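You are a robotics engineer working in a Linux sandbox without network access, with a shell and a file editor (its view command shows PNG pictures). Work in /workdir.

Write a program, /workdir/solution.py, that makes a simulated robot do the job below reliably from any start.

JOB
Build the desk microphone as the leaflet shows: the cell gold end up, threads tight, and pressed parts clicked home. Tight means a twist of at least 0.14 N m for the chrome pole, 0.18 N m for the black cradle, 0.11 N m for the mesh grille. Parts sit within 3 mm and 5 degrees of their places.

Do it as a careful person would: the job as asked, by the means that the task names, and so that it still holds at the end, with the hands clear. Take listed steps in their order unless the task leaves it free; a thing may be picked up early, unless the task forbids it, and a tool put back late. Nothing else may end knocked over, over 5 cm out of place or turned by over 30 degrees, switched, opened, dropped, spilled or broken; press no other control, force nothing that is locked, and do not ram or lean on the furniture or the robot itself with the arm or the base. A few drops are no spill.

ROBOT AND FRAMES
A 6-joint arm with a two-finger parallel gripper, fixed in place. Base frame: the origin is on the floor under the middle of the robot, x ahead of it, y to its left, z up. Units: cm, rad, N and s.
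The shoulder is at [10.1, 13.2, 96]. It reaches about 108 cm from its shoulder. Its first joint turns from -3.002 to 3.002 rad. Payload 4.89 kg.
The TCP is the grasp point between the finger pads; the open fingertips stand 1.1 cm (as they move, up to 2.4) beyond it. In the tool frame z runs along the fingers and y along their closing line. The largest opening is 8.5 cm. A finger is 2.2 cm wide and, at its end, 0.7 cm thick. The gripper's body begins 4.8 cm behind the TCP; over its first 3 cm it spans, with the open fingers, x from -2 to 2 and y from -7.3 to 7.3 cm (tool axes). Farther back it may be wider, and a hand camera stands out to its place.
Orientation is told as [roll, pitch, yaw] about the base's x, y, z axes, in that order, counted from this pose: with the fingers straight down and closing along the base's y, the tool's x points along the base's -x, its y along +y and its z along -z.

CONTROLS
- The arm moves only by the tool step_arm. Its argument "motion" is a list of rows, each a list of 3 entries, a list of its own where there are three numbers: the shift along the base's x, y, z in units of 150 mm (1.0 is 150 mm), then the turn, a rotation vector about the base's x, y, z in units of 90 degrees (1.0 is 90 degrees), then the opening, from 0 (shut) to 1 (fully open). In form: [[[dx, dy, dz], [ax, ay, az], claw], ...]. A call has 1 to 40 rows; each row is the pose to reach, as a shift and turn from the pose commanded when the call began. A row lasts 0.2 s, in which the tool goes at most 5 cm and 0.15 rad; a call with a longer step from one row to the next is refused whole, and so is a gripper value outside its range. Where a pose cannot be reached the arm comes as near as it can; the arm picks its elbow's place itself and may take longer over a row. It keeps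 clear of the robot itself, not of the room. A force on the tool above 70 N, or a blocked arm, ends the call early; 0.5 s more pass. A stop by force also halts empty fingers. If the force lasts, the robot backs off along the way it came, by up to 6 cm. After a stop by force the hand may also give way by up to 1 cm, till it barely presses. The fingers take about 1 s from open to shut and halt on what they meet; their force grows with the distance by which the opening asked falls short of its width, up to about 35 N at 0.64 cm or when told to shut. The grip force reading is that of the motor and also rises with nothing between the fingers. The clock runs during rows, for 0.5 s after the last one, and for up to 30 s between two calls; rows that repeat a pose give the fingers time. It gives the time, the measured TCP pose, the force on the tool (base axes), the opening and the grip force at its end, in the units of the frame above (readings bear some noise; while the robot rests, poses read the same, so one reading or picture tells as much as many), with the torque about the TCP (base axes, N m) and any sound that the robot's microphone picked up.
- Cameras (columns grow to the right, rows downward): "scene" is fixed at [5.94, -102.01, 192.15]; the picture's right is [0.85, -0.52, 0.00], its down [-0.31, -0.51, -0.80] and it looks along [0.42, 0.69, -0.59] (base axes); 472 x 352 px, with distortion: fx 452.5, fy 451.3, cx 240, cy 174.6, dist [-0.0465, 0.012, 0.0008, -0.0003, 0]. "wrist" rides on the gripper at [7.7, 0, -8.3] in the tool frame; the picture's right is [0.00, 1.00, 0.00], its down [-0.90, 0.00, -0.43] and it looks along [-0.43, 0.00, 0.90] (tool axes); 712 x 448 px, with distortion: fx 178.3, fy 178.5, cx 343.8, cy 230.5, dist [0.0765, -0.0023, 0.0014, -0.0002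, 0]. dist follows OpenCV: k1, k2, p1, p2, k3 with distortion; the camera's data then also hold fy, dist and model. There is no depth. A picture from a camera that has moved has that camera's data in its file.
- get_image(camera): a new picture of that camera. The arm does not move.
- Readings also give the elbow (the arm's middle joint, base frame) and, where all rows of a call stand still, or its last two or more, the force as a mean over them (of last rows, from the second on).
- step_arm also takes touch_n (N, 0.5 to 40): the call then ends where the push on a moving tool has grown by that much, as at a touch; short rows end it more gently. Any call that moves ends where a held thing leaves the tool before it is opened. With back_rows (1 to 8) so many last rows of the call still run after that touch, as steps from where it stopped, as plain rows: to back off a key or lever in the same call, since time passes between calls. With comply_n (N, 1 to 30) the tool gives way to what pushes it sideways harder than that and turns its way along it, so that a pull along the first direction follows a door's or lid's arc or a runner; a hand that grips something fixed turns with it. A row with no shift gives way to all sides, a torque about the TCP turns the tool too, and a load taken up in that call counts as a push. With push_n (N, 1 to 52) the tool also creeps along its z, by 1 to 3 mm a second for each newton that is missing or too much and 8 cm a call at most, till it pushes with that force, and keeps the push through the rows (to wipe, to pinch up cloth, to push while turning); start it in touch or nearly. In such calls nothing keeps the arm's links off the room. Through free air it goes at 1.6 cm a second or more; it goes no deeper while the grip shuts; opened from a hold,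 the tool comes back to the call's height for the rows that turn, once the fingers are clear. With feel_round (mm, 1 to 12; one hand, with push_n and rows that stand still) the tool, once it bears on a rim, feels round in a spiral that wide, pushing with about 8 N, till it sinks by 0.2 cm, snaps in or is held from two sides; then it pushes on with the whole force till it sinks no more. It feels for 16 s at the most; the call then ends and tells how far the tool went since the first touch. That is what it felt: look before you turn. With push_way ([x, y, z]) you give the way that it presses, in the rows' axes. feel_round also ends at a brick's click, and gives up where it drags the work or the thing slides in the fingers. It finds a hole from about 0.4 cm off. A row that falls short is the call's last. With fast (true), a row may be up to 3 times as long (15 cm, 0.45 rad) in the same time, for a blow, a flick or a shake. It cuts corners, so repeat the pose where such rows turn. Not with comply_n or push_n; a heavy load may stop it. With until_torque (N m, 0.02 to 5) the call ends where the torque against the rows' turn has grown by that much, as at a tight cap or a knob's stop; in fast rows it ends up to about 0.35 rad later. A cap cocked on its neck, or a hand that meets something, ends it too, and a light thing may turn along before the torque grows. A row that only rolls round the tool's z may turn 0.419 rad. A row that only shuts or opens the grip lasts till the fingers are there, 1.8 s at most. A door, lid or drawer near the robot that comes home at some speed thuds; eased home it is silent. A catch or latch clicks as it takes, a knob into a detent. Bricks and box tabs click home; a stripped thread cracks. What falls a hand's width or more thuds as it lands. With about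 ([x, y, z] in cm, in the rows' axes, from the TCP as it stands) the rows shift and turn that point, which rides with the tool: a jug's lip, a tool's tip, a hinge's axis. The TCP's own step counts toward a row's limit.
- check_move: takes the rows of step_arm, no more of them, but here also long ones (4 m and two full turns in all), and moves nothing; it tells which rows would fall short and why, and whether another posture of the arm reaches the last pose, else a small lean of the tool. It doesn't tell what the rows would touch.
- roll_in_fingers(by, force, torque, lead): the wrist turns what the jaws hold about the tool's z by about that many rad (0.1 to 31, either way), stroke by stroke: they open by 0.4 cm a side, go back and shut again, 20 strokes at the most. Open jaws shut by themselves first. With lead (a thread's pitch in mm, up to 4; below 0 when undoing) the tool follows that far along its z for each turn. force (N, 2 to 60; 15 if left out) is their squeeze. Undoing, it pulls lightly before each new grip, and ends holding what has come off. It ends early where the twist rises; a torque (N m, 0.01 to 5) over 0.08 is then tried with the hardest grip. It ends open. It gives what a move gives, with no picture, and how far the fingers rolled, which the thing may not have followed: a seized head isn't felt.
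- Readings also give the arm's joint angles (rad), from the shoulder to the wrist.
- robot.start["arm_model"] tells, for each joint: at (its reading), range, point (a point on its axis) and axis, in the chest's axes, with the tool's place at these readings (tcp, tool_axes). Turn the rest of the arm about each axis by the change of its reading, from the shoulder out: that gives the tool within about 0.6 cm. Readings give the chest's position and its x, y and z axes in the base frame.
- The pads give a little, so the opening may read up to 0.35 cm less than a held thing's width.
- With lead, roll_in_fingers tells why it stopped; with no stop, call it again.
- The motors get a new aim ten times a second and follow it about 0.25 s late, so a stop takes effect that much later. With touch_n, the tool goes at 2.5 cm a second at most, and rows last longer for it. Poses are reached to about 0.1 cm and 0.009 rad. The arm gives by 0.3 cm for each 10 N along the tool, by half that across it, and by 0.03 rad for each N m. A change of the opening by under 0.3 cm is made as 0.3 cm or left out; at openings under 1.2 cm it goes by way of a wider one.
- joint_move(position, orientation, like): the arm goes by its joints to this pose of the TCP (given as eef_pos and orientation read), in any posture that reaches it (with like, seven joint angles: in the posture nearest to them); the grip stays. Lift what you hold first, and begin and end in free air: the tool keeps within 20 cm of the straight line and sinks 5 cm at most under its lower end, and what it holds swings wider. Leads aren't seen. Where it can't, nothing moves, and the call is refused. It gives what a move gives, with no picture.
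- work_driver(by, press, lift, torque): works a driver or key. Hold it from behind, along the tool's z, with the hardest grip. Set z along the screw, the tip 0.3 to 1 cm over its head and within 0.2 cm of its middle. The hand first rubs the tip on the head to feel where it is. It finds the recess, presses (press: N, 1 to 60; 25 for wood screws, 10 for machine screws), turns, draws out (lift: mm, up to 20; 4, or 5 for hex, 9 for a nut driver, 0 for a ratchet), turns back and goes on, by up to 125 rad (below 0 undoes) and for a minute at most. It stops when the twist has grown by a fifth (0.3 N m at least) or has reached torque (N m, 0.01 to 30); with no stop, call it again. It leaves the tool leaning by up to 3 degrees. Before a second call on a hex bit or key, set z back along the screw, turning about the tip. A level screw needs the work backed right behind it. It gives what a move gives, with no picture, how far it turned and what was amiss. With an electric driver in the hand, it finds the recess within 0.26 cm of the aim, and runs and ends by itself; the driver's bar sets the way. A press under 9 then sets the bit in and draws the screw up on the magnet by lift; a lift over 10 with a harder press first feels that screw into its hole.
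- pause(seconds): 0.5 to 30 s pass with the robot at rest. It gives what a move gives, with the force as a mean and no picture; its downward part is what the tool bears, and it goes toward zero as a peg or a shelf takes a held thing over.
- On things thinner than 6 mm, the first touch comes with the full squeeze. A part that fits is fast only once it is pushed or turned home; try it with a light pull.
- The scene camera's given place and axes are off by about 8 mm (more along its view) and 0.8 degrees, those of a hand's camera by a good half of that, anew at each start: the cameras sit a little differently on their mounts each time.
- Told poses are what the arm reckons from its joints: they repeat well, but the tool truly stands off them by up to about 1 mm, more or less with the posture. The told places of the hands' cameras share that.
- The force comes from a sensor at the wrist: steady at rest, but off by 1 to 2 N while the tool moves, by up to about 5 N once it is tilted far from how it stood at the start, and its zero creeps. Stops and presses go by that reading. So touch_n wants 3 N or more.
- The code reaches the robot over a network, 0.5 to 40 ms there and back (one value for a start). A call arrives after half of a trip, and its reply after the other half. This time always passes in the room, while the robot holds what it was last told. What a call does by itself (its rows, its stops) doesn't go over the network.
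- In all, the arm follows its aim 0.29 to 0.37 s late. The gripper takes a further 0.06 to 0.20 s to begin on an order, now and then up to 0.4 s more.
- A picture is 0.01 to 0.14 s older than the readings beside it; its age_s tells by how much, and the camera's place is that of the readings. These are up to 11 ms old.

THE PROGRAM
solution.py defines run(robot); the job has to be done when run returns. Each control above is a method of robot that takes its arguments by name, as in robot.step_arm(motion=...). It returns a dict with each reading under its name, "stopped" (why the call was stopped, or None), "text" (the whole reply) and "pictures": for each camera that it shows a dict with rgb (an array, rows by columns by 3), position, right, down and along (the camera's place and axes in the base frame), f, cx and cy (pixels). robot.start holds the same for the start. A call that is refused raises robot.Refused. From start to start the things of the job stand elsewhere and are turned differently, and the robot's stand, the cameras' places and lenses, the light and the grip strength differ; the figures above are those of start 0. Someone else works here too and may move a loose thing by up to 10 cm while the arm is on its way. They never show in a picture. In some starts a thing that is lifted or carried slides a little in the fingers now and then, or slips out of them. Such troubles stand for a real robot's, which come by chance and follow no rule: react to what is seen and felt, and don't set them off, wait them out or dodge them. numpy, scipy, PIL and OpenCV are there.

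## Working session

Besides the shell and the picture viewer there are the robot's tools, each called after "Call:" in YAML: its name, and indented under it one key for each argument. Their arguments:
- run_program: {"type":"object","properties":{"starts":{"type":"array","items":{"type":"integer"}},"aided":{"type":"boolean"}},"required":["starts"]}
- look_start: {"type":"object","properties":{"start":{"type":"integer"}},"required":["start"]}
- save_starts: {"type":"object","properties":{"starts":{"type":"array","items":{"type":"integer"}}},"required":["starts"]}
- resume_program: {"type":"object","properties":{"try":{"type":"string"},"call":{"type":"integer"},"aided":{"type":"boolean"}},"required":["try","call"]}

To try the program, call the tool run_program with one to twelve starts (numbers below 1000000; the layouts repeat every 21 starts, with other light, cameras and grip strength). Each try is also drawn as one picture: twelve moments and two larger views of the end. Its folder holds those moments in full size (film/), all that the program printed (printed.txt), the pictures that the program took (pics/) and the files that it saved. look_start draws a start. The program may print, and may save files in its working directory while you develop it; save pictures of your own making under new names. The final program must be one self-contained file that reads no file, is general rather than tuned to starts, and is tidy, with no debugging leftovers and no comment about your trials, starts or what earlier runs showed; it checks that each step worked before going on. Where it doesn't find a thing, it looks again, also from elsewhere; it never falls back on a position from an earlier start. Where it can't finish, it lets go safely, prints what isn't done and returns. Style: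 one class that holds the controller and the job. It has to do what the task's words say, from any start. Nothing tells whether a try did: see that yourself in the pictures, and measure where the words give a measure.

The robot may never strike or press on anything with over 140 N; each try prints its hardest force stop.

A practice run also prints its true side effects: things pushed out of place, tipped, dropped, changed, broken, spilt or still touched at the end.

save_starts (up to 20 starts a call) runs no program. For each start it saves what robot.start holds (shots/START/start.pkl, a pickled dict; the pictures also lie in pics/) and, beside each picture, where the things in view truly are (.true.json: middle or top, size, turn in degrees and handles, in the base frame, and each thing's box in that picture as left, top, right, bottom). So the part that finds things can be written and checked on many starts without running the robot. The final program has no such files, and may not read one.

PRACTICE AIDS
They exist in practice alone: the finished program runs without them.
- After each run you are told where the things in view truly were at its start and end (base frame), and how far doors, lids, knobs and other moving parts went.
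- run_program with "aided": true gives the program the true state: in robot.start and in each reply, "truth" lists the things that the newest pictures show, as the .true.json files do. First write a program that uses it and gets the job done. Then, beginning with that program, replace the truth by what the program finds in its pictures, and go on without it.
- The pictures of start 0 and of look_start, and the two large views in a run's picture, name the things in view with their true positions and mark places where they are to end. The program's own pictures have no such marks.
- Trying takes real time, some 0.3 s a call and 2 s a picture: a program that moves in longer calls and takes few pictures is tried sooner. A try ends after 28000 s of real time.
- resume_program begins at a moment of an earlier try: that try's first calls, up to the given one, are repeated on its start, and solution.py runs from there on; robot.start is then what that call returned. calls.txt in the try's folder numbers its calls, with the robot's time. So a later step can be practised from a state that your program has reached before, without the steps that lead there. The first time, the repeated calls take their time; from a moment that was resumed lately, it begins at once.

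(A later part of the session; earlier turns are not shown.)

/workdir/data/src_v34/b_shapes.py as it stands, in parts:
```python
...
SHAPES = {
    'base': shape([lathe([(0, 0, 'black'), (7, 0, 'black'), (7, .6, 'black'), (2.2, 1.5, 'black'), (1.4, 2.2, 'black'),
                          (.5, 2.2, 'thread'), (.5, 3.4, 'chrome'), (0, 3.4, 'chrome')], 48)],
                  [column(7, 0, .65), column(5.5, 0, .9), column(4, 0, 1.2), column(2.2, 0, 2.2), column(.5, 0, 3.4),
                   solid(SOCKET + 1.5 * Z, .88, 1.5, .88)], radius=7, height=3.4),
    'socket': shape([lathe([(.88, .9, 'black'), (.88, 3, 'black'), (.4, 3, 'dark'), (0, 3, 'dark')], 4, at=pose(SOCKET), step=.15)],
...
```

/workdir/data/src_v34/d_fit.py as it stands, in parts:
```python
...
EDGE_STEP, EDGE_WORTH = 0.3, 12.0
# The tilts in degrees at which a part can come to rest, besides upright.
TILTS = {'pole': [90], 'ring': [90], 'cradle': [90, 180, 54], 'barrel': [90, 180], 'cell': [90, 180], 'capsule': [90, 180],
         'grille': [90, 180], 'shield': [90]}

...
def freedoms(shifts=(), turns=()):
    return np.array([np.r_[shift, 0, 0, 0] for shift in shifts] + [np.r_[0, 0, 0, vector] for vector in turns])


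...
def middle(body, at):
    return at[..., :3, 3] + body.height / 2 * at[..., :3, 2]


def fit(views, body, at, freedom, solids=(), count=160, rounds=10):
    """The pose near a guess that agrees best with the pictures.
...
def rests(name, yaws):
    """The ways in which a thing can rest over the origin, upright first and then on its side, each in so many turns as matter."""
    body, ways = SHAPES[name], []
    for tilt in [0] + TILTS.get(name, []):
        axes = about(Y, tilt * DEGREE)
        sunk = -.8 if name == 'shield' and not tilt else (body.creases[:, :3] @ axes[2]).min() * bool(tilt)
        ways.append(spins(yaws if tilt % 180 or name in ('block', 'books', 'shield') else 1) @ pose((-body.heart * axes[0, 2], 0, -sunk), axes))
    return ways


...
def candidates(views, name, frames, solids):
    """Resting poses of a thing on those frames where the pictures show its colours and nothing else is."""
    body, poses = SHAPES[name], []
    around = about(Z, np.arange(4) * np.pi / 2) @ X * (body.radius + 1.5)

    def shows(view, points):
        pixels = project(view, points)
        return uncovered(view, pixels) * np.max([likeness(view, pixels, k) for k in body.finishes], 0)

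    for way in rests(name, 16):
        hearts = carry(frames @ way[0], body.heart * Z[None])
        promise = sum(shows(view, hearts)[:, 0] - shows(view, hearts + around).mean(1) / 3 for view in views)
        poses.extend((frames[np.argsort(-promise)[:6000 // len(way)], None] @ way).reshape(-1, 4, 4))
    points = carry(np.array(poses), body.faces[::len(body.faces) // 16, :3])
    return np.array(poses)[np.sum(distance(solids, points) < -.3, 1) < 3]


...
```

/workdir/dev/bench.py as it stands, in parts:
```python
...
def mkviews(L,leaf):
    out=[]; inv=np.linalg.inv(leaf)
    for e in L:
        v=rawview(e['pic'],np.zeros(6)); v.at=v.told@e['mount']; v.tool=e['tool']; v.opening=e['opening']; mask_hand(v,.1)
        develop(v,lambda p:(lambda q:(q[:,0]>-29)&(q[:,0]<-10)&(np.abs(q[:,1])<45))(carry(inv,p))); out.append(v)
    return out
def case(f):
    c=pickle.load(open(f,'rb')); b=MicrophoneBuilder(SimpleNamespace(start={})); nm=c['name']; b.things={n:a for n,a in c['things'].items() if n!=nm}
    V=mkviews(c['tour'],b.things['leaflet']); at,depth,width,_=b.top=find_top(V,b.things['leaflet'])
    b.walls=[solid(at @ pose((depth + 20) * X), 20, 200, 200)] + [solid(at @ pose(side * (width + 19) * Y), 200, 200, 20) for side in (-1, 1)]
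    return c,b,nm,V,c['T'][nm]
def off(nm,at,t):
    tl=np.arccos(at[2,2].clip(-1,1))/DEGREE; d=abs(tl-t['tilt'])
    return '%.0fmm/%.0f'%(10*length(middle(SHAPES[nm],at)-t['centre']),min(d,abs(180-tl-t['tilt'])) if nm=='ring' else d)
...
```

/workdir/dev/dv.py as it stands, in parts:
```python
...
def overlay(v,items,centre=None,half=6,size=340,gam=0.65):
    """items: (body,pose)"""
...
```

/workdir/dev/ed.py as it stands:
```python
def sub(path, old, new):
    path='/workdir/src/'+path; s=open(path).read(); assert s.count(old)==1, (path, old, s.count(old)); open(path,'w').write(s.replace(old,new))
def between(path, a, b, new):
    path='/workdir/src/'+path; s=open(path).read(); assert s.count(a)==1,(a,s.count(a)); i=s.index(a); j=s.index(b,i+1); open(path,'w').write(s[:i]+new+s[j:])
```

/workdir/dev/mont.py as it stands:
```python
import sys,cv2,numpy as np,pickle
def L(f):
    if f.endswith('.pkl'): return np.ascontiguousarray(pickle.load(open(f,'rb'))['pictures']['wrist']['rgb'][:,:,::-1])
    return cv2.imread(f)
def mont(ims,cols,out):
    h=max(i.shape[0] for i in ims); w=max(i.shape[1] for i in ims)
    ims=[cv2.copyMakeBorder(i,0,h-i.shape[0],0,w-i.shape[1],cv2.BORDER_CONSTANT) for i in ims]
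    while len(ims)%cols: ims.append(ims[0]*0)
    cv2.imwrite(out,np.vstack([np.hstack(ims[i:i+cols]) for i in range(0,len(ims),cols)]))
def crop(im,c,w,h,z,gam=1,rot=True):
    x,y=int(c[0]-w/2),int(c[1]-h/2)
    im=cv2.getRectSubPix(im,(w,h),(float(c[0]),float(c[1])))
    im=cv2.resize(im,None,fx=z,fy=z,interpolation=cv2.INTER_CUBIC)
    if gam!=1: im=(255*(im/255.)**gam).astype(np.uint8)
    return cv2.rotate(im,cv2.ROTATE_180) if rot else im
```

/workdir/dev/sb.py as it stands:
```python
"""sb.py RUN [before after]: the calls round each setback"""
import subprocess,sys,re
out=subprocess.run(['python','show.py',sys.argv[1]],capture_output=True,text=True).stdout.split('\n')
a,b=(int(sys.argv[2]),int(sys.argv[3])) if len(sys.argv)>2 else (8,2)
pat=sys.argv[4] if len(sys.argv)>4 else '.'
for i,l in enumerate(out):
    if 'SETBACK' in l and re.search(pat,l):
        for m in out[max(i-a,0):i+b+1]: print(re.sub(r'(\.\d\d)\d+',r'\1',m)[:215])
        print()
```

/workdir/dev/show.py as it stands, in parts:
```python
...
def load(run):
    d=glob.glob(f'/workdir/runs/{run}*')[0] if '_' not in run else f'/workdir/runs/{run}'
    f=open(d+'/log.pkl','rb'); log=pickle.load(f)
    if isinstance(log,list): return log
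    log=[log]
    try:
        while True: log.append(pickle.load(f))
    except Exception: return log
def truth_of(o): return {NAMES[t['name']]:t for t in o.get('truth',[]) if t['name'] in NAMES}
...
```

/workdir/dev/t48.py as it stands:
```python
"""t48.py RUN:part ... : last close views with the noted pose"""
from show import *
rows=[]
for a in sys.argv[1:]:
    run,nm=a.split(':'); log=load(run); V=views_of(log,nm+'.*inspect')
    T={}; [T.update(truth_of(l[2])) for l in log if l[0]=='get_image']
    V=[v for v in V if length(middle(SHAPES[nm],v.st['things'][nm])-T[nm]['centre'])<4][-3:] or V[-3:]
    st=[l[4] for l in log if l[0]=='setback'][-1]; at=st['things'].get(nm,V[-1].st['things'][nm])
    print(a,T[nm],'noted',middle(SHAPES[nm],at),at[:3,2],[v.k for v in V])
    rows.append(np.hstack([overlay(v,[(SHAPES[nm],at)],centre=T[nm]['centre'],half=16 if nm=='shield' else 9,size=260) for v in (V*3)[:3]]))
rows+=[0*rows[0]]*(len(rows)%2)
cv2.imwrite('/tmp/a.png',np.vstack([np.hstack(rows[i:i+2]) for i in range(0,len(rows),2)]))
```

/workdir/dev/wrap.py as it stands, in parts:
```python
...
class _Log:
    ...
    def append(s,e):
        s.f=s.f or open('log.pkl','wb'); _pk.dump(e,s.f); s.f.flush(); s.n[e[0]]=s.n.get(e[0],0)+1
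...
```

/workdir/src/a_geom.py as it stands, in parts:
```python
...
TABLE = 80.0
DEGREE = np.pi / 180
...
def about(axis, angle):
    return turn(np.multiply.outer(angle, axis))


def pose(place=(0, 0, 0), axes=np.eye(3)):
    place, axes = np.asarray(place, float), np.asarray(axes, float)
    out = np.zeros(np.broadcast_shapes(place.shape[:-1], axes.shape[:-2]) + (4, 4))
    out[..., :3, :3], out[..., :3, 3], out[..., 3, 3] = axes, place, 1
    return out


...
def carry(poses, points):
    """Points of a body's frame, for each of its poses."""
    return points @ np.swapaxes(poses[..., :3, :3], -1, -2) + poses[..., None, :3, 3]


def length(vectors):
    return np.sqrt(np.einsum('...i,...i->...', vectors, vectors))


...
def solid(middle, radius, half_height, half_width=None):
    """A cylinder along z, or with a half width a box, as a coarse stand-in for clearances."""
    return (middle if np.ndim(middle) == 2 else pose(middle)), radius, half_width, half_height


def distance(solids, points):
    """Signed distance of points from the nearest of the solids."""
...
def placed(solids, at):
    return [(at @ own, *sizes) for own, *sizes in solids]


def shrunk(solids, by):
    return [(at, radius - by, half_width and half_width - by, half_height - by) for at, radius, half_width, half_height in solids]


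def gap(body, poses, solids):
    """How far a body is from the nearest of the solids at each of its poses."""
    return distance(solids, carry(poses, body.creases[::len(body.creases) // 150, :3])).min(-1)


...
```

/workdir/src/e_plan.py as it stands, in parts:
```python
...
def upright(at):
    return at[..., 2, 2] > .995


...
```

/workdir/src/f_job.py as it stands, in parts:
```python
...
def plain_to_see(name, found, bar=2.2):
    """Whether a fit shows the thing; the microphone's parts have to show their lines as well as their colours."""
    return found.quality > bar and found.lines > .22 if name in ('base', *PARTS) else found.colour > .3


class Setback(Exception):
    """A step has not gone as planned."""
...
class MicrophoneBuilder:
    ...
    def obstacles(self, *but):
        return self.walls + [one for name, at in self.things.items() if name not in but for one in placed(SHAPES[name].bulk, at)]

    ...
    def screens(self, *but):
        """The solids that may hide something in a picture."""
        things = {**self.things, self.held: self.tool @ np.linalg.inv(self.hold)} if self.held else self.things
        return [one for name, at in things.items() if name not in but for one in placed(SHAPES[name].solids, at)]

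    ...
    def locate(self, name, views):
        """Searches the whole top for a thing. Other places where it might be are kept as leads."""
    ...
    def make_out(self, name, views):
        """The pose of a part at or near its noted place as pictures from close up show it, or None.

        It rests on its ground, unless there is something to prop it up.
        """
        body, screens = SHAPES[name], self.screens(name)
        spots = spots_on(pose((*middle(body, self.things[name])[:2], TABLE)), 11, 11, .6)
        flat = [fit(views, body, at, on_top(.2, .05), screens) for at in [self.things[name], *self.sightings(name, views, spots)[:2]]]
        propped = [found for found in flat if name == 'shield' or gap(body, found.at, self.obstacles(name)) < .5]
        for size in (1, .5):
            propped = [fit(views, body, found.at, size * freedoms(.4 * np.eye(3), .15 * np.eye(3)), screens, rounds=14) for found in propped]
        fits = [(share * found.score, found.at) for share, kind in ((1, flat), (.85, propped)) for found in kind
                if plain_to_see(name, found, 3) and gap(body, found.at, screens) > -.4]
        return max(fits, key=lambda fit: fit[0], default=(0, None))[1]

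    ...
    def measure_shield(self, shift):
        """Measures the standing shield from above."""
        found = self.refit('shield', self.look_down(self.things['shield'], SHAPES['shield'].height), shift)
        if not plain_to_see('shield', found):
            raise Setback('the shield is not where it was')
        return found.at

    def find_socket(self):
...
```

```bash
cd /workdir/dev; export OMP_NUM_THREADS=1; python sb.py 035_start121 14 6 "go in" | cut -c1-200; python sb.py 035_start121 5 0 "slipped" | cut -c1-200;  python t48.py 035_start121:shield
```

```text
525 le)/offer/fetch/take/close_on/feel_towards 15 touch_n=4 t1383 [87.16 30.62 82.94] q6 -0.05 F [-0.2, -1.1, 1.6] Tz 0.02 w 4.48 
526 (capsule)/offer/fetch/take/close_on/grip 1  t1384 [87.14 30.64 82.84] q6 -0.05 F [-0.2, -1.5, 0.9] Tz 0.01 w 2.76 
527 (capsule)/offer/fetch/take/glide 6  t1386 [87.09 30.56 85.84] q6 -0.05 F [-0.6, -1.6, 1.0] Tz -0.01 w 2.76 
528 (capsule)/offer/travel 17  t1390 [ 89.21   5.77 106.59] q6 -0.35 F [0.1, -1.1, 0.4] Tz 0.0 w 2.76 
529 (capsule)/offer/confirm/refit FIT base moved [0.4 0.3 0. ] 0.0deg err [0.6 1.2 0. ] tilt 0 col 2.83 lin 0.51 area 2828
529 (capsule)/offer/confirm/refit FIT base moved [0.3 0.5 0. ] 0.0deg err [0.5 1.4 0. ] tilt 0 col 2.83 lin 0.51 area 2828
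530 (capsule)/offer/feel_towards 12 touch_n=4 t1394 [ 89.22   5.72 103.95] q6 -0.35 F [-0.5, -0.8, 1.4] Tz -0.02 w 2.76 
531 (capsule)/offer/feel_towards 25 touch_n=4 t1396 [ 89.24   5.75 103.25] q6 -0.34 F [-0.6, -0.5, 1.9] Tz 0.01 w 2.76 row 9: touch
532 (capsule)/offer/engage/press 39 touch_n=27 t1404 [ 89.12   5.68 101.81] q6 -0.34 F [-1.1, -0.6, 2.0] Tz 0.02 w 2.72 row 35: touch
533 (capsule)/offer/engage/press/ease 9 push_n=1.5 t1406 [ 89.2    5.69 101.93] q6 -0.34 F [-0.8, -1.7, 1.1] Tz 0.01 w 2.72 
534 (capsule)/offer/feel_round 4 push_n=8 feel_round=4 t1423 [ 89.15   5.73 101.81] q6 -0.32 F [-6.2, -0.9, 8.3] Tz 0.02 w 2.72 the tool went since the first touch: [-0.02, 0.04, 0.0]
535 (capsule)/offer/feel_round/ease 9 push_n=1.5 t1426 [ 89.22   5.73 101.98] q6 -0.33 F [-2.5, -2.0, 2.6] Tz 0.0 w 2.72 
536 (capsule)/offer/engage/press 39 touch_n=27 t1432 [ 89.16   5.7  101.82] q6 -0.33 F [-5.3, -2.2, 4.3] Tz -0.01 w 2.72 row 27: touch
537 (capsule)/offer/engage/press/ease 9 push_n=1.5 t1434 [ 89.26   5.76 102.03] q6 -0.33 F [-3.2, -2.3, 1.3] Tz -0.02 w 2.72 
537 (capsule)/offer SETBACK ('the capsule does not go in',)
538 (capsule)/back_off/feel_towards 18 touch_n=5 t1438 [ 89.33   5.76 107.81] q6 -0.33 F [-1.2, -1.2, 0.0] Tz -0.02 w 2.72 
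539 (capsule)/back_off/set_down/travel 16  t1442 [87.08 30.61 89.33] q6 -0.05 F [0.2, -1.1, 1.2] Tz 0.02 w 2.72 
540 (capsule)/back_off/set_down/feel_towards 30 touch_n=4 t1447 [87.17 30.66 83.09] q6 -0.05 F [0.0, -1.4, 1.4] Tz -0.01 w 2.72 row 22: touch
541 (capsule)/back_off/set_down/let_go/grip 1  t1448 [87.17 30.66 83.09] q6 -0.05 F [-0.1, -1.3, 1.0] Tz 0.0 w 4.52 
542 (capsule)/back_off/set_down/let_go/glide 6  t1450 [87.17 30.65 87.13] q6 -0.05 F [-0.6, -1.0, 0.7] Tz -0.04 w 4.52 
543 (capsule)/survey/tour/travel 21  t1455 [ 72.8   15.08 107.65] q6 0.04 F [-0.9, 0.2, 0.5] Tz -0.03 w 8.53 

722 (shield)/offer/fetch_shield/take/glide 6  t1936 [ 83.33 -25.33  88.81] q6 0.51 F [-1.2, -1.7, 1.0] Tz 0.16 w 1.56 
723 (shield)/offer/travel 17  t1940 [87.42 -0.12 91.05] q6 -0.63 F [-0.9, 0.1, 1.2] Tz -0.08 w 1.56 
724 (shield)/offer/confirm/refit FIT base moved [-0.6  1.6  0. ] 0.0deg err [0.6 1.7 0. ] tilt 0 col 2.91 lin 0.47 area 7180
724 (shield)/offer/confirm/refit FIT base moved [-0.6  2.1  0. ] 0.0deg err [0.6 2.2 0. ] tilt 0 col 2.91 lin 0.48 area 7300
725 (shield)/offer/feel_towards 11 touch_n=4 t1942 [87.55 -0.06 88.52] q6 -0.63 F [-1.6, 0.4, 1.9] Tz -0.13 w 0.0 row 9: the held thing left the tool
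725 (shield)/offer/feel_towards SETBACK ('the shield has slipped',)

035_start121:shield {'name': 'pop shield', 'centre': [88.2, 0.1, 93.1], 'size': [1.6, 8.0, 22.7], 'yaw': -101.0, 'tilt': 0, 'foot_top_z': [81.7, 104.4]} noted [101.62  17.6   79.26] [-0.92 -0.34  0.21] [931, 933, 935]
```

View /workdir/runs/035_start121/film.png

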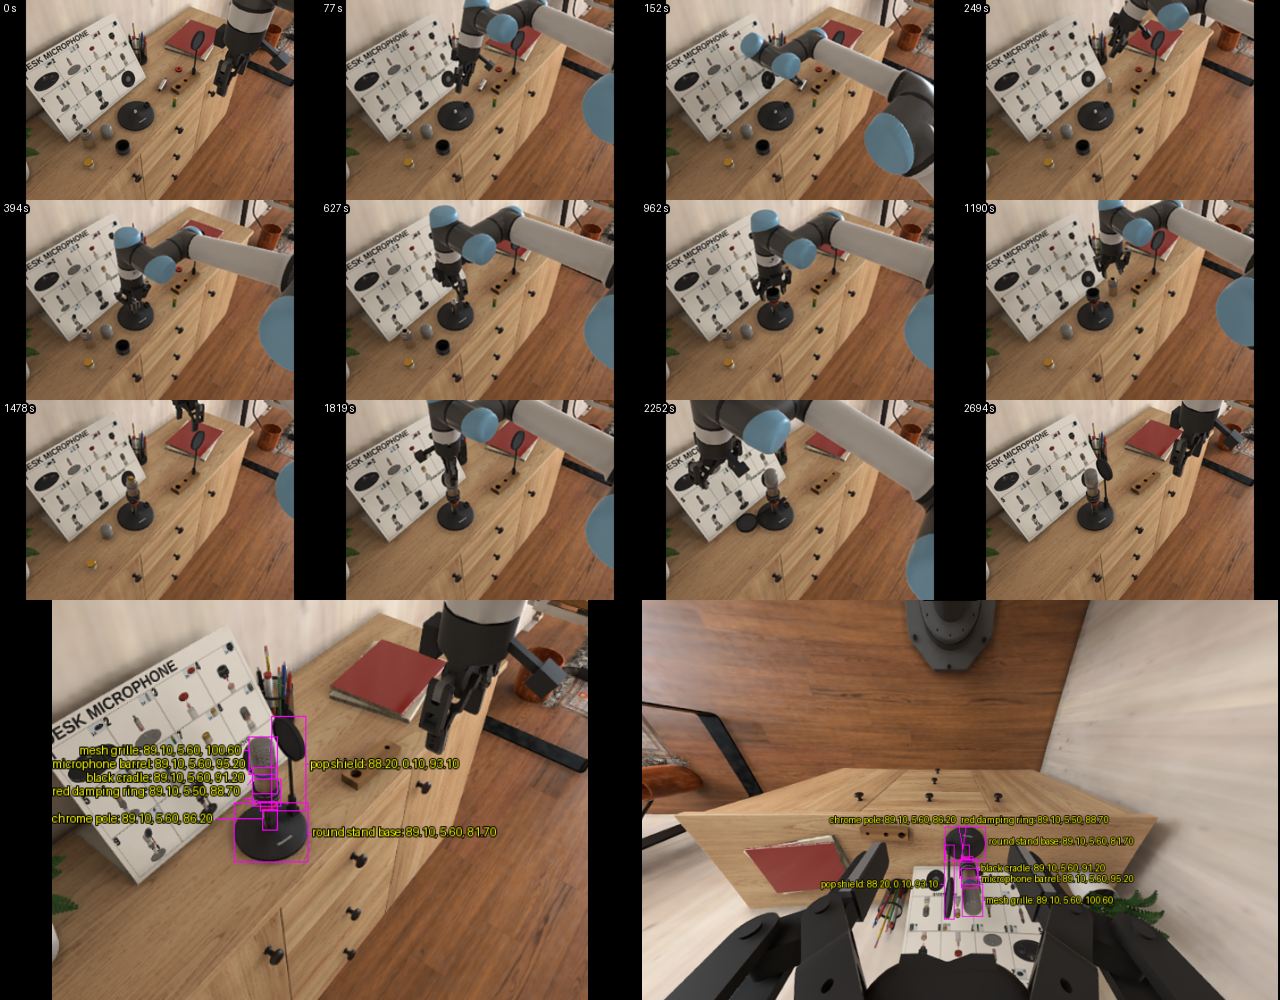

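```bash
cd /workdir/dev; export OMP_NUM_THREADS=1; cat > t59.py <<'E'
from show import *
log=load(sys.argv[1]); nm=sys.argv[2]; k=0; T={}; on=False
for n,kw,o,w,st in log:
    if n in('get_image','step_arm'): k+=1
    if n=='get_image': T.update(truth_of(o))
    if n=='setback':
        on|=nm in o['text']
        if on: print(k,o['text'],'noted',st['things'][nm][:3,3] if nm in st['things'] else None,st['things'][nm][:3,2] if nm in st['things'] else None,'true',T[nm]['centre'],T[nm]['tilt'])
    if on and n=='fit' and kw['name']==nm and ('make_out' in w or 'locate' in w):
        print('  ',k,w[-1],o['at'][:3,3],o['at'][:3,2],'err',middle(SHAPES[nm],o['at'])-T[nm]['centre'],'sc %.0f q %.2f c %.2f l %.2f a %.0f'%(o['score'],o['quality'],o['colour'],o['lines'],o['area']))
E
python t59.py 035_start121 shield
```

```text
725 ('the shield has slipped',) noted None None true [88.2, 0.2, 97.3] 1
   741 locate [106.03  30.16  80.79] [-0.59 -0.81  0.  ] err [ 6.4  13.12 -1.01] sc 15935 q 5.90 c 2.45 l 0.43 a 4388
   769 make_out [107.33  28.81  80.79] [-0.67 -0.74  0.  ] err [ 6.84 12.46 -1.01] sc 49774 q 4.73 c 2.60 l 0.27 a 17516
   769 make_out [101.98  -2.31  80.79] [-0.39  0.92  0.  ] err [ 4.71  0.27 -1.01] sc 55362 q 4.73 c 2.57 l 0.27 a 19304
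   769 make_out [88.16 32.49 80.79] [ 0.35 -0.94  0.  ] err [-0.75 13.96 -1.01] sc 29161 q 2.27 c 1.04 l 0.15 a 22767
   769 make_out [107.8   28.51  80.76] [-0.69 -0.73 -0.01] err [ 7.11 12.36 -1.17] sc 32822 q 4.43 c 2.64 l 0.22 a 11253
   769 make_out [103.45  -1.69  80.77] [-0.45  0.89  0.  ] err [ 5.41  0.52 -0.99] sc 50429 q 4.74 c 2.63 l 0.26 a 16990
   769 make_out [86.32 27.96 87.34] [ 0.59 -0.68 -0.44] err [ 0.11 12.4   0.52] sc 8323 q 1.11 c 0.29 l 0.10 a 15770
   769 make_out [108.49  27.79  79.24] [-0.72 -0.69  0.08] err [ 7.39 12.1  -1.62] sc 52353 q 5.13 c 2.81 l 0.29 a 17153
   769 make_out [103.79  -1.71  80.74] [-0.46  0.89 -0.  ] err [ 5.65  0.46 -1.07] sc 49362 q 4.82 c 2.68 l 0.27 a 16377
   769 make_out [89.5  28.93 88.27] [ 0.32 -0.79 -0.52] err [ 0.22 12.04  0.56] sc 26557 q 2.24 c 1.40 l 0.11 a 16326
769 ('the shield cannot be got at',) noted [108.49  27.79  79.24] [-0.72 -0.69  0.08] true [92.9, 7.9, 81.8] 97
   813 make_out [108.87  27.31  79.24] [-0.74 -0.67  0.08] err [ 7.6  11.8  -1.62] sc 50303 q 5.11 c 2.76 l 0.29 a 16680
   813 make_out [107.48  28.63  80.79] [-0.67 -0.74  0.  ] err [ 6.96 12.31 -1.01] sc 50721 q 4.65 c 2.50 l 0.27 a 18466
   813 make_out [101.95  -2.63  80.79] [-0.38  0.93  0.  ] err [ 4.77 -0.01 -1.01] sc 48407 q 4.69 c 2.49 l 0.28 a 16593
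   813 make_out [109.52  26.93  80.23] [-0.75 -0.66  0.01] err [ 8.11 11.53 -1.46] sc 48126 q 4.81 c 2.89 l 0.24 a 15477
   813 make_out [109.56  26.49  77.94] [-0.76 -0.63  0.15] err [ 8.04 11.41 -2.16] sc 44330 q 4.48 c 2.84 l 0.20 a 14583
   813 make_out [104.07  -1.38  79.2 ] [-0.48  0.87  0.08] err [ 5.68  0.61 -1.71] sc 48009 q 4.83 c 2.75 l 0.26 a 15511
   813 make_out [110.63  24.58  77.96] [-0.84 -0.51  0.15] err [ 8.14 10.86 -2.1 ] sc 50282 q 4.80 c 2.95 l 0.23 a 15933
   813 make_out [111.02  24.06  78.27] [-0.86 -0.49  0.13] err [ 8.33 10.62 -2.  ] sc 51809 q 4.88 c 2.96 l 0.24 a 16432
   813 make_out [104.95  -0.8   79.18] [-0.53  0.84  0.08] err [ 6.01  0.86 -1.7 ] sc 50063 q 4.91 c 2.84 l 0.26 a 16007
813 ('the shield cannot be got at',) noted [107.48  28.63  80.79] [-0.67 -0.74  0.  ] true [92.9, 7.9, 81.8] 97
   858 make_out [111.36  23.67  80.79] [-0.88 -0.47  0.  ] err [ 8.44 10.44 -1.01] sc 57809 q 4.84 c 2.68 l 0.27 a 19962
   858 make_out [77.6   7.76 80.79] [0.93 0.38 0.  ] err [-4.8   4.16 -1.01] sc 63524 q 4.14 c 2.73 l 0.18 a 21682
   858 make_out [80.85 27.18 80.79] [ 0.75 -0.66  0.  ] err [-3.51 11.8  -1.01] sc 65059 q 3.62 c 2.27 l 0.17 a 26376
   858 make_out [111.96  22.03  77.68] [-0.91 -0.38  0.16] err [ 8.72  9.83 -2.26] sc 53207 q 4.68 c 2.96 l 0.21 a 16929
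   858 make_out [79.95  4.35 81.98] [ 0.82  0.56 -0.09] err [-3.59  2.79 -0.82] sc 45956 q 3.70 c 2.97 l 0.09 a 14844
   858 make_out [83.92 22.11 90.32] [ 0.62 -0.35 -0.7 ] err [-1.92 10.21  0.59] sc 16560 q 1.72 c 0.90 l 0.10 a 14589
   858 make_out [112.02  21.44  76.87] [-0.92 -0.34  0.21] err [ 8.72  9.7  -2.54] sc 58704 q 4.82 c 2.93 l 0.24 a 18802
   858 make_out [80.17  4.13 82.08] [ 0.82  0.56 -0.1 ] err [-3.39  2.58 -0.83] sc 62081 q 3.74 c 2.97 l 0.10 a 20071
   858 make_out [83.88 20.97 90.45] [ 0.7  -0.32 -0.64] err [-1.12  9.44  1.36] sc 35130 q 2.76 c 2.18 l 0.07 a 15061
858 ('the shield cannot be got at',) noted [112.02  21.44  76.87] [-0.92 -0.34  0.21] true [92.9, 7.9, 81.8] 97
   903 make_out [111.2   23.38  76.87] [-0.87 -0.44  0.21] err [ 8.39 10.48 -2.54] sc 66723 q 4.73 c 2.88 l 0.23 a 21830
   903 make_out [93.09 -3.54 80.79] [0.09 1.   0.  ] err [ 1.24 -0.14 -1.01] sc 82866 q 4.81 c 2.76 l 0.26 a 27706
   903 make_out [108.12  28.07  80.79] [-0.71 -0.71  0.  ] err [ 7.2  12.14 -1.01] sc 72201 q 4.56 c 2.67 l 0.24 a 25294
   903 make_out [112.14  21.3   76.96] [-0.92 -0.33  0.19] err [ 8.75  9.63 -2.7 ] sc 53845 q 4.22 c 2.96 l 0.16 a 17365
   903 make_out [93.23 -3.65 80.81] [ 0.09  1.   -0.01] err [ 1.35 -0.25 -1.09] sc 67093 q 4.74 c 2.94 l 0.22 a 21095
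   903 make_out [104.11  27.43  85.81] [-0.22 -0.79 -0.57] err [ 8.73 10.56 -2.5 ] sc 34232 q 3.48 c 2.75 l 0.09 a 11977
   903 make_out [112.22  21.13  77.1 ] [-0.93 -0.32  0.19] err [ 8.79  9.57 -2.59] sc 61991 q 4.35 c 2.98 l 0.17 a 19880
   903 make_out [94.25 -3.77 80.09] [0.05 1.   0.02] err [ 1.95 -0.34 -1.5 ] sc 78651 q 4.59 c 2.97 l 0.20 a 24880
   903 make_out [99.   25.75 87.42] [ 0.16 -0.71 -0.68] err [ 7.97  9.8  -2.16] sc 14604 q 2.57 c 1.87 l 0.09 a 7082
   913 make_out [90.91 -3.15 80.79] [0.21 0.98 0.  ] err [ 0.44  0.03 -1.01] sc 28379 q 4.76 c 2.64 l 0.27 a 9438
   913 make_out [101.55  32.5   80.79] [-0.35 -0.94  0.  ] err [ 4.66 13.97 -1.01] sc 24416 q 4.21 c 2.17 l 0.25 a 8982
   913 make_out [90.59 -3.13 80.79] [0.23 0.97 0.  ] err [ 0.3   0.02 -1.01] sc 28661 q 4.75 c 2.69 l 0.26 a 9387
   913 make_out [89.93 -2.81 83.12] [ 0.27  0.95 -0.12] err [ 0.13  0.12 -0.09] sc 31848 q 5.52 c 2.90 l 0.33 a 9353
   913 make_out [104.    31.22  78.76] [-0.48 -0.87  0.11] err [ 5.65 13.43 -1.84] sc 27424 q 4.66 c 2.45 l 0.28 a 9114
   913 make_out [89.93 -2.81 83.1 ] [ 0.27  0.95 -0.12] err [ 0.12  0.13 -0.09] sc 30783 q 5.55 c 2.90 l 0.33 a 8993
   913 make_out [89.98 -2.78 83.11] [ 0.26  0.96 -0.13] err [ 0.08  0.17 -0.12] sc 33942 q 5.86 c 2.87 l 0.37 a 9956
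   913 make_out [104.42  30.95  78.33] [-0.5  -0.85  0.13] err [ 5.81 13.35 -1.97] sc 26163 q 4.87 c 2.54 l 0.29 a 8626
   913 make_out [89.98 -2.78 83.11] [ 0.26  0.96 -0.12] err [ 0.06  0.18 -0.1 ] sc 31512 q 5.87 c 2.88 l 0.37 a 9073
   935 make_out [87.25 17.23 80.79] [0.01 1.   0.  ] err [-0.18  0.18  0.19] sc 50046 q 4.79 c 2.40 l 0.30 a 18191
   935 make_out [87.31 17.29 80.79] [-0.01  1.    0.  ] err [-0.31  0.24  0.19] sc 54086 q 5.11 c 2.50 l 0.33 a 18769
   935 make_out [105.04  42.77  80.79] [-0.94 -0.35  0.  ] err [ 6.92 10.37  0.19] sc 37571 q 3.57 c 2.26 l 0.16 a 15223
   935 make_out [87.28 17.24 80.75] [ 0.02  1.   -0.02] err [-0.04  0.18 -0.1 ] sc 56365 q 6.69 c 2.82 l 0.48 a 16300
   935 make_out [87.28 17.23 80.73] [ 0.02  1.   -0.02] err [-0.04  0.18 -0.11] sc 56216 q 6.67 c 2.82 l 0.48 a 16232
   935 make_out [105.02  42.64  79.89] [-0.93 -0.36  0.02] err [ 6.93 10.16 -0.44] sc 44814 q 5.26 c 2.62 l 0.33 a 14790
   935 make_out [87.28 17.22 80.72] [ 0.02  1.   -0.02] err [-0.04  0.17 -0.11] sc 57273 q 6.65 c 2.82 l 0.48 a 16673
   935 make_out [87.28 17.23 80.73] [ 0.02  1.   -0.02] err [-0.04  0.17 -0.1 ] sc 56687 q 6.64 c 2.82 l 0.48 a 16458
   935 make_out [105.    42.7   79.88] [-0.93 -0.36  0.02] err [ 6.92 10.19 -0.44] sc 45366 q 5.29 c 2.62 l 0.33 a 14966
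```

```bash
cd /workdir/dev; export OMP_NUM_THREADS=1; python - <<'E'
from ed import *
sub('d_fit.py',"""    points = carry(np.array(poses), body.faces[::len(body.faces) // 16, :3])
    return np.array(poses)[np.sum(distance(solids, points) < -.3, 1) < 3]
""","""    gaps = distance(solids, carry(np.array(poses), np.r_[[0 * Z], body.faces[::len(body.faces) // 16, :3]]))
    return np.array(poses)[(np.sum(gaps[:, 1:] < -.3, 1) < 3) & (gaps[:, 0] > -1.3)]
""")
sub('f_job.py',"""        fits = [(share * found.score, found.at) for share, kind in ((1, flat), (.85, propped)) for found in kind
                if plain_to_see(name, found, 3) and gap(body, found.at, screens) > -.4]
""","""        filled = screens + placed(SHAPES['leaflet'].bulk, self.things['leaflet']) + [solid((TABLE - 9.3) * Z, 300, 9)]
        fits = [(share * found.score, found.at) for share, kind in ((1, flat), (.85, propped)) for found in kind
                if plain_to_see(name, found, 3) and gap(body, found.at, filled) > -.4]
""")
E
cat bench.py; cat mkbench.py; cat t46.py
```

```text
"""bench.py half [regex]: finding fallen parts in logged pictures"""
from show import *
def mkviews(L,leaf):
    out=[]; inv=np.linalg.inv(leaf)
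    for e in L:
        v=rawview(e['pic'],np.zeros(6)); v.at=v.told@e['mount']; v.tool=e['tool']; v.opening=e['opening']; mask_hand(v,.1)
        develop(v,lambda p:(lambda q:(q[:,0]>-29)&(q[:,0]<-10)&(np.abs(q[:,1])<45))(carry(inv,p))); out.append(v)
    return out
def case(f):
    c=pickle.load(open(f,'rb')); b=MicrophoneBuilder(SimpleNamespace(start={})); nm=c['name']; b.things={n:a for n,a in c['things'].items() if n!=nm}
    V=mkviews(c['tour'],b.things['leaflet']); at,depth,width,_=b.top=find_top(V,b.things['leaflet'])
    b.walls=[solid(at @ pose((depth + 20) * X), 20, 200, 200)] + [solid(at @ pose(side * (width + 19) * Y), 200, 200, 20) for side in (-1, 1)]
    return c,b,nm,V,c['T'][nm]
def off(nm,at,t):
    tl=np.arccos(at[2,2].clip(-1,1))/DEGREE; d=abs(tl-t['tilt'])
    return '%.0fmm/%.0f'%(10*length(middle(SHAPES[nm],at)-t['centre']),min(d,abs(180-tl-t['tilt'])) if nm=='ring' else d)
if __name__=='__main__':
    for f in [f for f in sorted(glob.glob('../data/bench/*')) if re.search((sys.argv+['.'])[2],f)][int(sys.argv[1])::2]:
        c,b,nm,V,t=case(f); t0=time.time(); b.locate(nm,V); P=([b.things[nm]]+b.leads[nm]) if nm in b.things else []
        s=' '.join(off(nm,a,t) for a in P)
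        if len(c['close'])==3:
            b.things=dict(c['guess']); a=b.make_out(nm,mkviews(c['close'],b.things['leaflet'])); s+=' | close '+('None' if a is None else off(nm,a,t))
        print(os.path.basename(f)[:-4],'tilt',t['tilt'],s,'%.0fs'%(time.time()-t0),flush=True)
from show import *
os.makedirs('../data/bench',exist_ok=True)
for d in sorted(sum((glob.glob(f'/workdir/runs/{r}_*') for r in sys.argv[1:]),[])):
    log=pickle.load(open(d+'/log.pkl','rb')); last=None; cur=None; k=0; first=[]; top=None
    def keep(o,st): return dict(pic=o['pictures']['wrist'],tool=tool_of(last),opening=last['opening'],mount=st['mount'])
    for n,kw,o,w,st in log:
        if n in('get_image','step_arm'): k+=1
        if n in('step_arm','start'): last=o
        if n=='setback' and 'slipped' in o['text']: cur=dict(name=re.search(r'the (\w+) has',o['text'])[1],tour=[],close=[],T={},k=k)
        if cur and n in('get_image','step_arm'): cur['T'].update(truth_of(o))
        if cur and n=='get_image' and 'tour' in w and len(cur['tour'])<8: cur['tour'].append(keep(o,st)); cur['things']=dict(st['things'])
        if cur and n=='get_image' and 'inspect' in w and cur['name'] in cur['T'] and length(middle(SHAPES[cur['name']],st['things'][cur['name']])-cur['T'][cur['name']]['centre'])<9:
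            cur['close'].append(keep(o,st)); cur['guess']=dict(st['things'])
        if cur and len(cur['tour'])==8 and (len(cur['close'])==3 or n=='setback' and 'slipped' not in o['text'] and 'not on the base' not in o['text'] or 'tighten' in w):
            t=cur['T'].get(cur['name'])
            if t and 79<t['centre'][2]<88: pickle.dump(cur,open(f"../data/bench/{d[-11:]}_{cur['k']}_{cur['name']}.pkl",'wb'))
            cur=None
"""make_out on logged study views"""
from show import *
for d in sorted(sum((glob.glob(f'/workdir/runs/{r}*') for r in sys.argv[2:]),[]))[int(sys.argv[1])::2]:
    log=pickle.load(open(d+'/log.pkl','rb')); V=views_of(log,'inspect'); out=[]; t0=time.time()
    G=[]
    for v in V:
        if G and len(G[-1])<3 and v.k-G[-1][-1].k<6 and v.label==G[-1][-1].label: G[-1].append(v)
        else: G.append([v])
    for g in G[:16]:
        nm=re.search(r'\((\w+)\)',g[0].label)[1]; b=MicrophoneBuilder(SimpleNamespace(start={})); b.things=dict(g[0].st['things']); b.walls=[]
        T={}; [T.update(v.truth) for v in g]
        at=b.make_out(nm,g)
        if nm not in T: out.append(nm+'?'+str(at is not None)); continue
        e=None if at is None else 10*length(middle(SHAPES[nm],at)-T[nm]['centre']); tl=None if at is None else np.arccos(at[2,2].clip(-1,1))/DEGREE
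        if e is None or e>2.5 or abs(tl-T[nm]['tilt'])>3: out.append(f"{g[0].k} {nm} err {e and round(e,1)} tilt {tl and round(tl)}/{T[nm]['tilt']} moved {length(middle(SHAPES[nm],b.things[nm])-T[nm]['centre']):.1f}")
    print(d[-7:],len(G),'%.0fs'%(time.time()-t0),'; '.join(out),flush=True)
```

```bash
cd /workdir/dev; export OMP_NUM_THREADS=1; sed -i "s#log=pickle.load(open(d+'/log.pkl','rb')); last=None#\\
    if not os.path.exists(d+'/log.pkl'): continue\\
    log=load(os.path.basename(d)); last=None#" mkbench.py; sed -i 's/{d\[-11:\]}/{os.path.basename(d)}/' mkbench.py; timeout 200 python mkbench.py 033 034 035; ls ../data/bench | wc -l; (timeout 380 python bench.py 0 "03[345]_" > /tmp/a.txt & timeout 380 python bench.py 1 "03[345]_" > /tmp/b.txt; wait); cat /tmp/a.txt /tmp/b.txt | sort
```

```text
55
033_start107_451_cell tilt 90 1mm/0 532mm/0 | close 1mm/0 8s
034_start108_193_ring tilt 0 1mm/0 357mm/90 303mm/0 | close 1mm/0 7s
034_start108_406_barrel tilt 90 1mm/0 280mm/90 788mm/90 | close 1mm/0 8s
034_start108_644_grille tilt 0 1mm/0 766mm/180 854mm/90 | close 2mm/0 8s
034_start110_285_cradle tilt 90 1mm/0 | close 1mm/0 9s
034_start110_453_barrel tilt 90 2mm/0 627mm/90 360mm/90 | close 1mm/0 9s
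034_start114_518_capsule tilt 90 2mm/0 126mm/90 811mm/90 | close 2mm/0 8s
034_start114_555_capsule tilt 0 2mm/0 906mm/180 | close 1mm/0 8s
034_start115_262_cradle tilt 54 1mm/0 117mm/115 | close 3mm/0 9s
034_start115_615_grille tilt 90 2mm/0 912mm/90 878mm/0 | close 1mm/0 8s
034_start115_816_shield tilt 81 18mm/9 156mm/9 119mm/9 | close None 9s
034_start116_584_grille tilt 90 2mm/0 754mm/0 901mm/0 | close 1mm/0 8s
034_start116_750_shield tilt 93 37mm/3 138mm/3 95mm/3 | close 3mm/0 9s
034_start117_558_grille tilt 90 1mm/0 870mm/0 731mm/0 | close 1mm/0 8s
034_start117_61_pole tilt 90 1mm/0 338mm/0 377mm/0 | close 1mm/0 8s
034_start118_199_ring tilt 0 1mm/0 231mm/90 | close 2mm/0 7s
034_start118_698_shield tilt 91 2mm/1 147mm/1 | close 3mm/1 9s
035_start121_725_shield tilt 97 15mm/7 146mm/7 112mm/7 5s
035_start129_59_pole tilt 90 2mm/0 442mm/0 465mm/0 | close 1mm/0 7s
```

```bash
cd /workdir/dev; export OMP_NUM_THREADS=1; cat > t60.py <<'E'
from bench import *
import dv
c,b,nm,V,t=case(glob.glob('../data/bench/*'+sys.argv[1]+'*')[0]); b.things=dict(c['guess']); CV=mkviews(c['close'],b.things['leaflet'])
f0=dv.fit; F=[]
def f(*a,**k):
    r=f0(*a,**k)
    if sys._getframe(1).f_code.co_name!='search': F.append(r)
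    return r
dv.fit=f
print(b.make_out(nm,CV))
for r in F: print(r.at[:3,3],r.at[:3,2],off(nm,r.at,t),'sc %.0f q %.2f l %.2f'%(r.score,r.quality,r.lines),{n:round(float(gap(SHAPES[nm],r.at,placed(SHAPES[n].solids,a))),2) for n,a in b.things.items() if n!=nm and gap(SHAPES[nm],r.at,placed(SHAPES[n].solids,a))<.5},round(float(gap(SHAPES[nm],r.at,[solid((TABLE - 9) * Z, 300, 9)])),2))
cv2.imwrite('/tmp/a.png',np.hstack([overlay(v,[(SHAPES[nm],max(F,key=lambda r:r.quality).at)],half=14,size=420) for v in CV]))
E
python t60.py 115_816
```

```text
None
[93.56 15.98 80.79] [ 0.2  -0.98  0.  ] 19mm/9 sc 18953 q 5.25 l 0.35 {'leaflet': -0.48} 0.0
[115.8   -6.18  80.79] [-0.98  0.2   0.  ] 129mm/9 sc 16291 q 4.48 l 0.21 {'leaflet': -0.49} 0.0
[93.38 15.66 80.79] [ 0.26 -0.97  0.  ] 22mm/9 sc 16888 q 4.97 l 0.31 {'leaflet': -0.49} 0.0
[93.49 15.94 80.29] [ 0.18 -0.97  0.13] 10mm/1 sc 28670 q 6.21 l 0.44 {'leaflet': -0.5} -0.15
[115.6   -8.02  82.58] [-0.95  0.31 -0.09] 134mm/14 sc 12604 q 4.64 l 0.23 {'leaflet': -0.19} -0.28
[93.64 16.12 80.16] [ 0.19 -0.97  0.14] 14mm/1 sc 27155 q 6.10 l 0.42 {'leaflet': -0.5} -0.28
[93.48 15.9  80.26] [ 0.18 -0.97  0.15] 9mm/1 sc 41297 q 6.12 l 0.43 {'leaflet': -0.46} -0.22
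[115.82  -6.93  83.26] [-0.96  0.25 -0.12] 132mm/16 sc 15514 q 4.77 l 0.25 {'leaflet': -0.32} -0.21
[93.72 16.12 80.12] [ 0.19 -0.97  0.13] 14mm/1 sc 34771 q 6.01 l 0.41 {'leaflet': -0.49} -0.32
```

View /tmp/a.png

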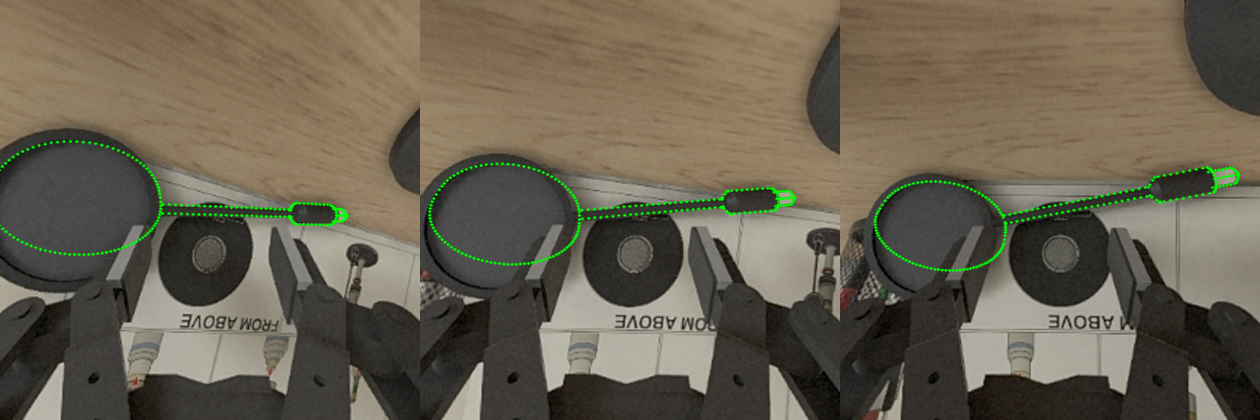

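```bash
cd /workdir/dev; export OMP_NUM_THREADS=1; python - <<'E'
from ed import *
between('f_job.py',"        propped = [found for found in flat if name","        filled = screens","""        starts = [found.at for found in flat if name == 'shield' or gap(body, found.at, self.obstacles(name)) < .5]
        if name == 'shield':
            starts = [at @ pose(0 * Z, about(Y, -.13 * abs(roll)) @ about(Z, roll)) for at in starts for roll in (0, -1, 1)]
        for size in (1, .5):
            propped = [fit(views, body, at, size * freedoms(.4 * np.eye(3), .15 * np.eye(3)), screens, rounds=14) for at in starts]
            starts = [found.at for found in propped]
""")
E
python t60.py 115_816 | sort -k1,1 | awk 'NR<=40' | grep -v "q [0-4]\." | cut -c1-150; (timeout 380 python bench.py 0 "shield" > /tmp/a.txt & timeout 380 python bench.py 1 "shield" > /tmp/b.txt; wait); cat /tmp/a.txt /tmp/b.txt | sort
```

```text
None
[93.25 15.66 80.42] [ 0.15 -0.98  0.16] 3mm/0 sc 53834 q 6.56 l 0.48 {'leaflet': -0.48} -0.06
[93.33 15.76 80.37] [ 0.16 -0.98  0.15] 5mm/0 sc 46578 q 6.48 l 0.46 {'leaflet': -0.48} -0.18
[93.34 15.77 80.33] [ 0.15 -0.98  0.16] 4mm/0 sc 53595 q 6.44 l 0.46 {'leaflet': -0.47} -0.15
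[93.38 15.89 80.27] [ 0.21 -0.97  0.13] 12mm/1 sc 31327 q 6.19 l 0.43 {'leaflet': -0.49} -1.18
[93.39 15.77 80.29] [ 0.15 -0.98  0.16] 5mm/0 sc 48461 q 6.37 l 0.46 {'leaflet': -0.49} -0.19
[93.41 15.81 80.31] [ 0.19 -0.97  0.14] 10mm/1 sc 38172 q 6.34 l 0.45 {'leaflet': -0.49} -1.13
[93.42 15.87 80.31] [ 0.18 -0.97  0.14] 9mm/1 sc 29915 q 6.21 l 0.44 {'leaflet': -0.47} -1.02
[93.48 15.9  80.26] [ 0.18 -0.97  0.15] 9mm/1 sc 41297 q 6.12 l 0.43 {'leaflet': -0.46} -0.22
[93.49 15.94 80.29] [ 0.18 -0.97  0.13] 10mm/1 sc 28670 q 6.21 l 0.44 {'leaflet': -0.5} -0.15
[93.56 15.98 80.79] [ 0.2  -0.98  0.  ] 19mm/9 sc 18953 q 5.25 l 0.35 {'leaflet': -0.48} 0.0
[93.63 16.02 80.23] [ 0.16 -0.98  0.14] 10mm/1 sc 37749 q 6.21 l 0.44 {'leaflet': -0.44} -1.15
[93.64 16.12 80.16] [ 0.19 -0.97  0.14] 14mm/1 sc 27155 q 6.10 l 0.42 {'leaflet': -0.5} -0.28
[93.72 16.12 80.12] [ 0.19 -0.97  0.13] 14mm/1 sc 34771 q 6.01 l 0.41 {'leaflet': -0.49} -0.32
030_start74_606_shield tilt 81 566mm/81 110mm/9 150mm/9 5s
031_start74_690_shield tilt 85 9mm/5 138mm/5 475mm/5 | close 2mm/1 10s
032_start75_666_shield tilt 82 14mm/8 146mm/8 | close 3mm/1 11s
032_start77_649_shield tilt 91 140mm/1 11mm/1 124mm/1 5s
032_start79_654_shield tilt 87 11mm/3 120mm/3 115mm/3 | close 2mm/0 11s
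032_start80_863_shield tilt 91 2mm/1 111mm/1 139mm/1 | close 3mm/1 11s
032_start83_718_shield tilt 89 11mm/1 143mm/1 74mm/1 | close 2mm/0 11s
034_start115_816_shield tilt 81 18mm/9 156mm/9 119mm/9 | close None 11s
034_start116_750_shield tilt 93 37mm/3 138mm/3 95mm/3 | close 3mm/0 11s
034_start118_698_shield tilt 91 2mm/1 147mm/1 | close 3mm/1 12s
035_start121_725_shield tilt 97 15mm/7 146mm/7 112mm/7 5s
```

```bash
cd /workdir/dev; export OMP_NUM_THREADS=1; python - <<'E'
from ed import *
sub('f_job.py',"""        filled = screens + placed(SHAPES['leaflet'].bulk, self.things['leaflet']) + [solid((TABLE - 9.3) * Z, 300, 9)]
""","""        behind = shrunk(placed(SHAPES['leaflet'].bulk, self.things['leaflet']), 1)
        filled = self.screens(name, 'leaflet') + behind + [solid((TABLE - 9.3) * Z, 300, 9)]
""")
E
python t60.py 115_816 | head -4; cat > t61.py <<'E'
from bench import *
c,b,nm,V,t=case(glob.glob('../data/bench/*'+sys.argv[1]+'*')[0]); print(t)
b.locate(nm,V); P=[b.things[nm]]+b.leads[nm]
V=sorted(V,key=lambda v:-((np.array(t['centre'])-v.at[:3,3])@v.at[:3,2])/length(np.array(t['centre'])-v.at[:3,3])**2)
for a in P: print(a[:3,3],a[:3,2])
cv2.imwrite('/tmp/a.png',np.hstack([overlay(v,[(SHAPES[nm],a) for a in P],centre=t['centre'],half=20,size=400) for v in V[:3]]))
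E
python t61.py 030_start74
```

```text
[[ 0.8   0.59  0.15 93.25]
 [ 0.02  0.21 -0.98 15.66]
 [-0.6   0.78  0.16 80.42]
 [ 0.    0.    0.    1.  ]]
{'name': 'pop shield', 'centre': [79.1, -14.7, 82.8], 'size': [1.6, 8.0, 22.7], 'yaw': 101.0, 'tilt': 81, 'foot_top_z': [77.0, 88.5]}
[102.99  35.74  80.8 ] [0. 0. 1.]
[ 82.07 -34.98  80.79] [-0.5   0.86  0.  ]
[ 54.1  -22.04  80.79] [0.99 0.17 0.  ]
```

View /tmp/a.png

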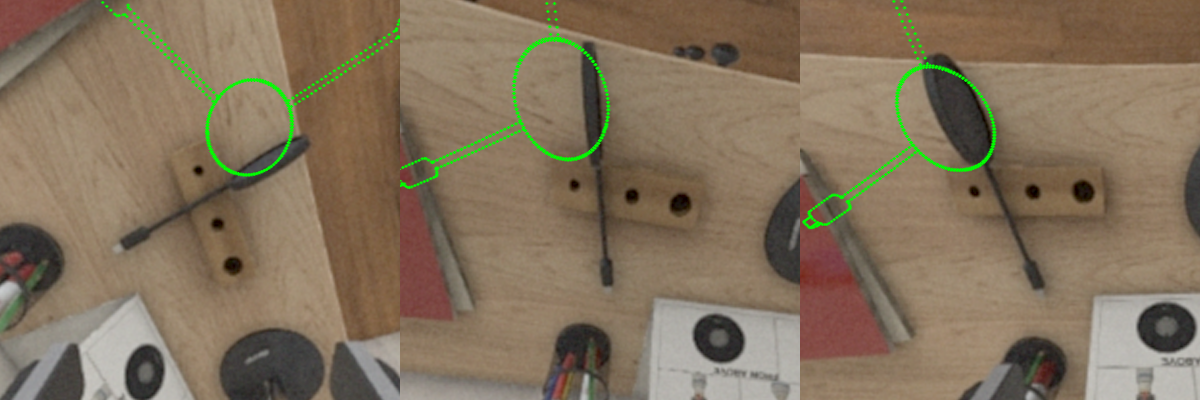

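```bash
cd /workdir/dev; export OMP_NUM_THREADS=1; python - <<'E'
from ed import *
sub('d_fit.py',"""# The tilts in degrees at which a part can come to rest, besides upright.
""","""# The tilts in degrees at which a part can come to rest, besides upright. The shield's disc lies flat or stands on edge.
ON_EDGE = 79
""")
sub('d_fit.py',"'shield': [90]}","'shield': [90, ON_EDGE]}")
sub('d_fit.py',"        axes = about(Y, tilt * DEGREE)\n","        axes = about(Y, tilt * DEGREE) @ about(Z, np.pi / 2 * (tilt == ON_EDGE))\n")
sub('f_job.py',"""        if not plain_to_see('shield', found):
            raise Setback('the shield is not where it was')""","""        if not plain_to_see('shield', found):
            if not self.clicked:
                self.vacant.append(middle(SHAPES['shield'], self.things.pop('shield')))
            raise Setback('the shield is not where it was')""")
sub('f_job.py',"""            starts = [at @ pose(0 * Z, about(Y, -.13 * abs(roll)) @ about(Z, roll)) for at in starts for roll in (0, -1, 1)]
""","""            starts += [at @ pose(0 * Z, about(Y, -.13) @ about(Z, roll)) for at in starts if at[2, 0] < -.9 for roll in (-1, 1)]
""")
E
(timeout 380 python bench.py 0 "shield" > /tmp/a.txt & timeout 380 python bench.py 1 "shield" > /tmp/b.txt; wait); cat /tmp/a.txt /tmp/b.txt | sort
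```

```text
030_start74_606_shield tilt 81 2mm/2 144mm/2 558mm/81 5s
031_start74_690_shield tilt 85 11mm/6 107mm/6 717mm/85 | close 2mm/1 9s
032_start75_666_shield tilt 82 6mm/3 146mm/8 | close 3mm/1 10s
032_start77_649_shield tilt 91 140mm/1 11mm/1 124mm/1 5s
032_start79_654_shield tilt 87 11mm/3 120mm/3 115mm/3 | close 2mm/0 11s
032_start80_863_shield tilt 91 2mm/1 111mm/1 139mm/1 | close 3mm/1 11s
032_start83_718_shield tilt 89 99mm/1 143mm/1 21mm/10 | close 2mm/0 10s
034_start115_816_shield tilt 81 4mm/2 139mm/2 143mm/2 | close 11mm/2 9s
034_start116_750_shield tilt 93 37mm/3 138mm/3 95mm/3 | close 3mm/0 11s
034_start118_698_shield tilt 91 2mm/1 147mm/1 | close 3mm/1 11s
035_start121_725_shield tilt 97 15mm/7 146mm/7 112mm/7 5s
```

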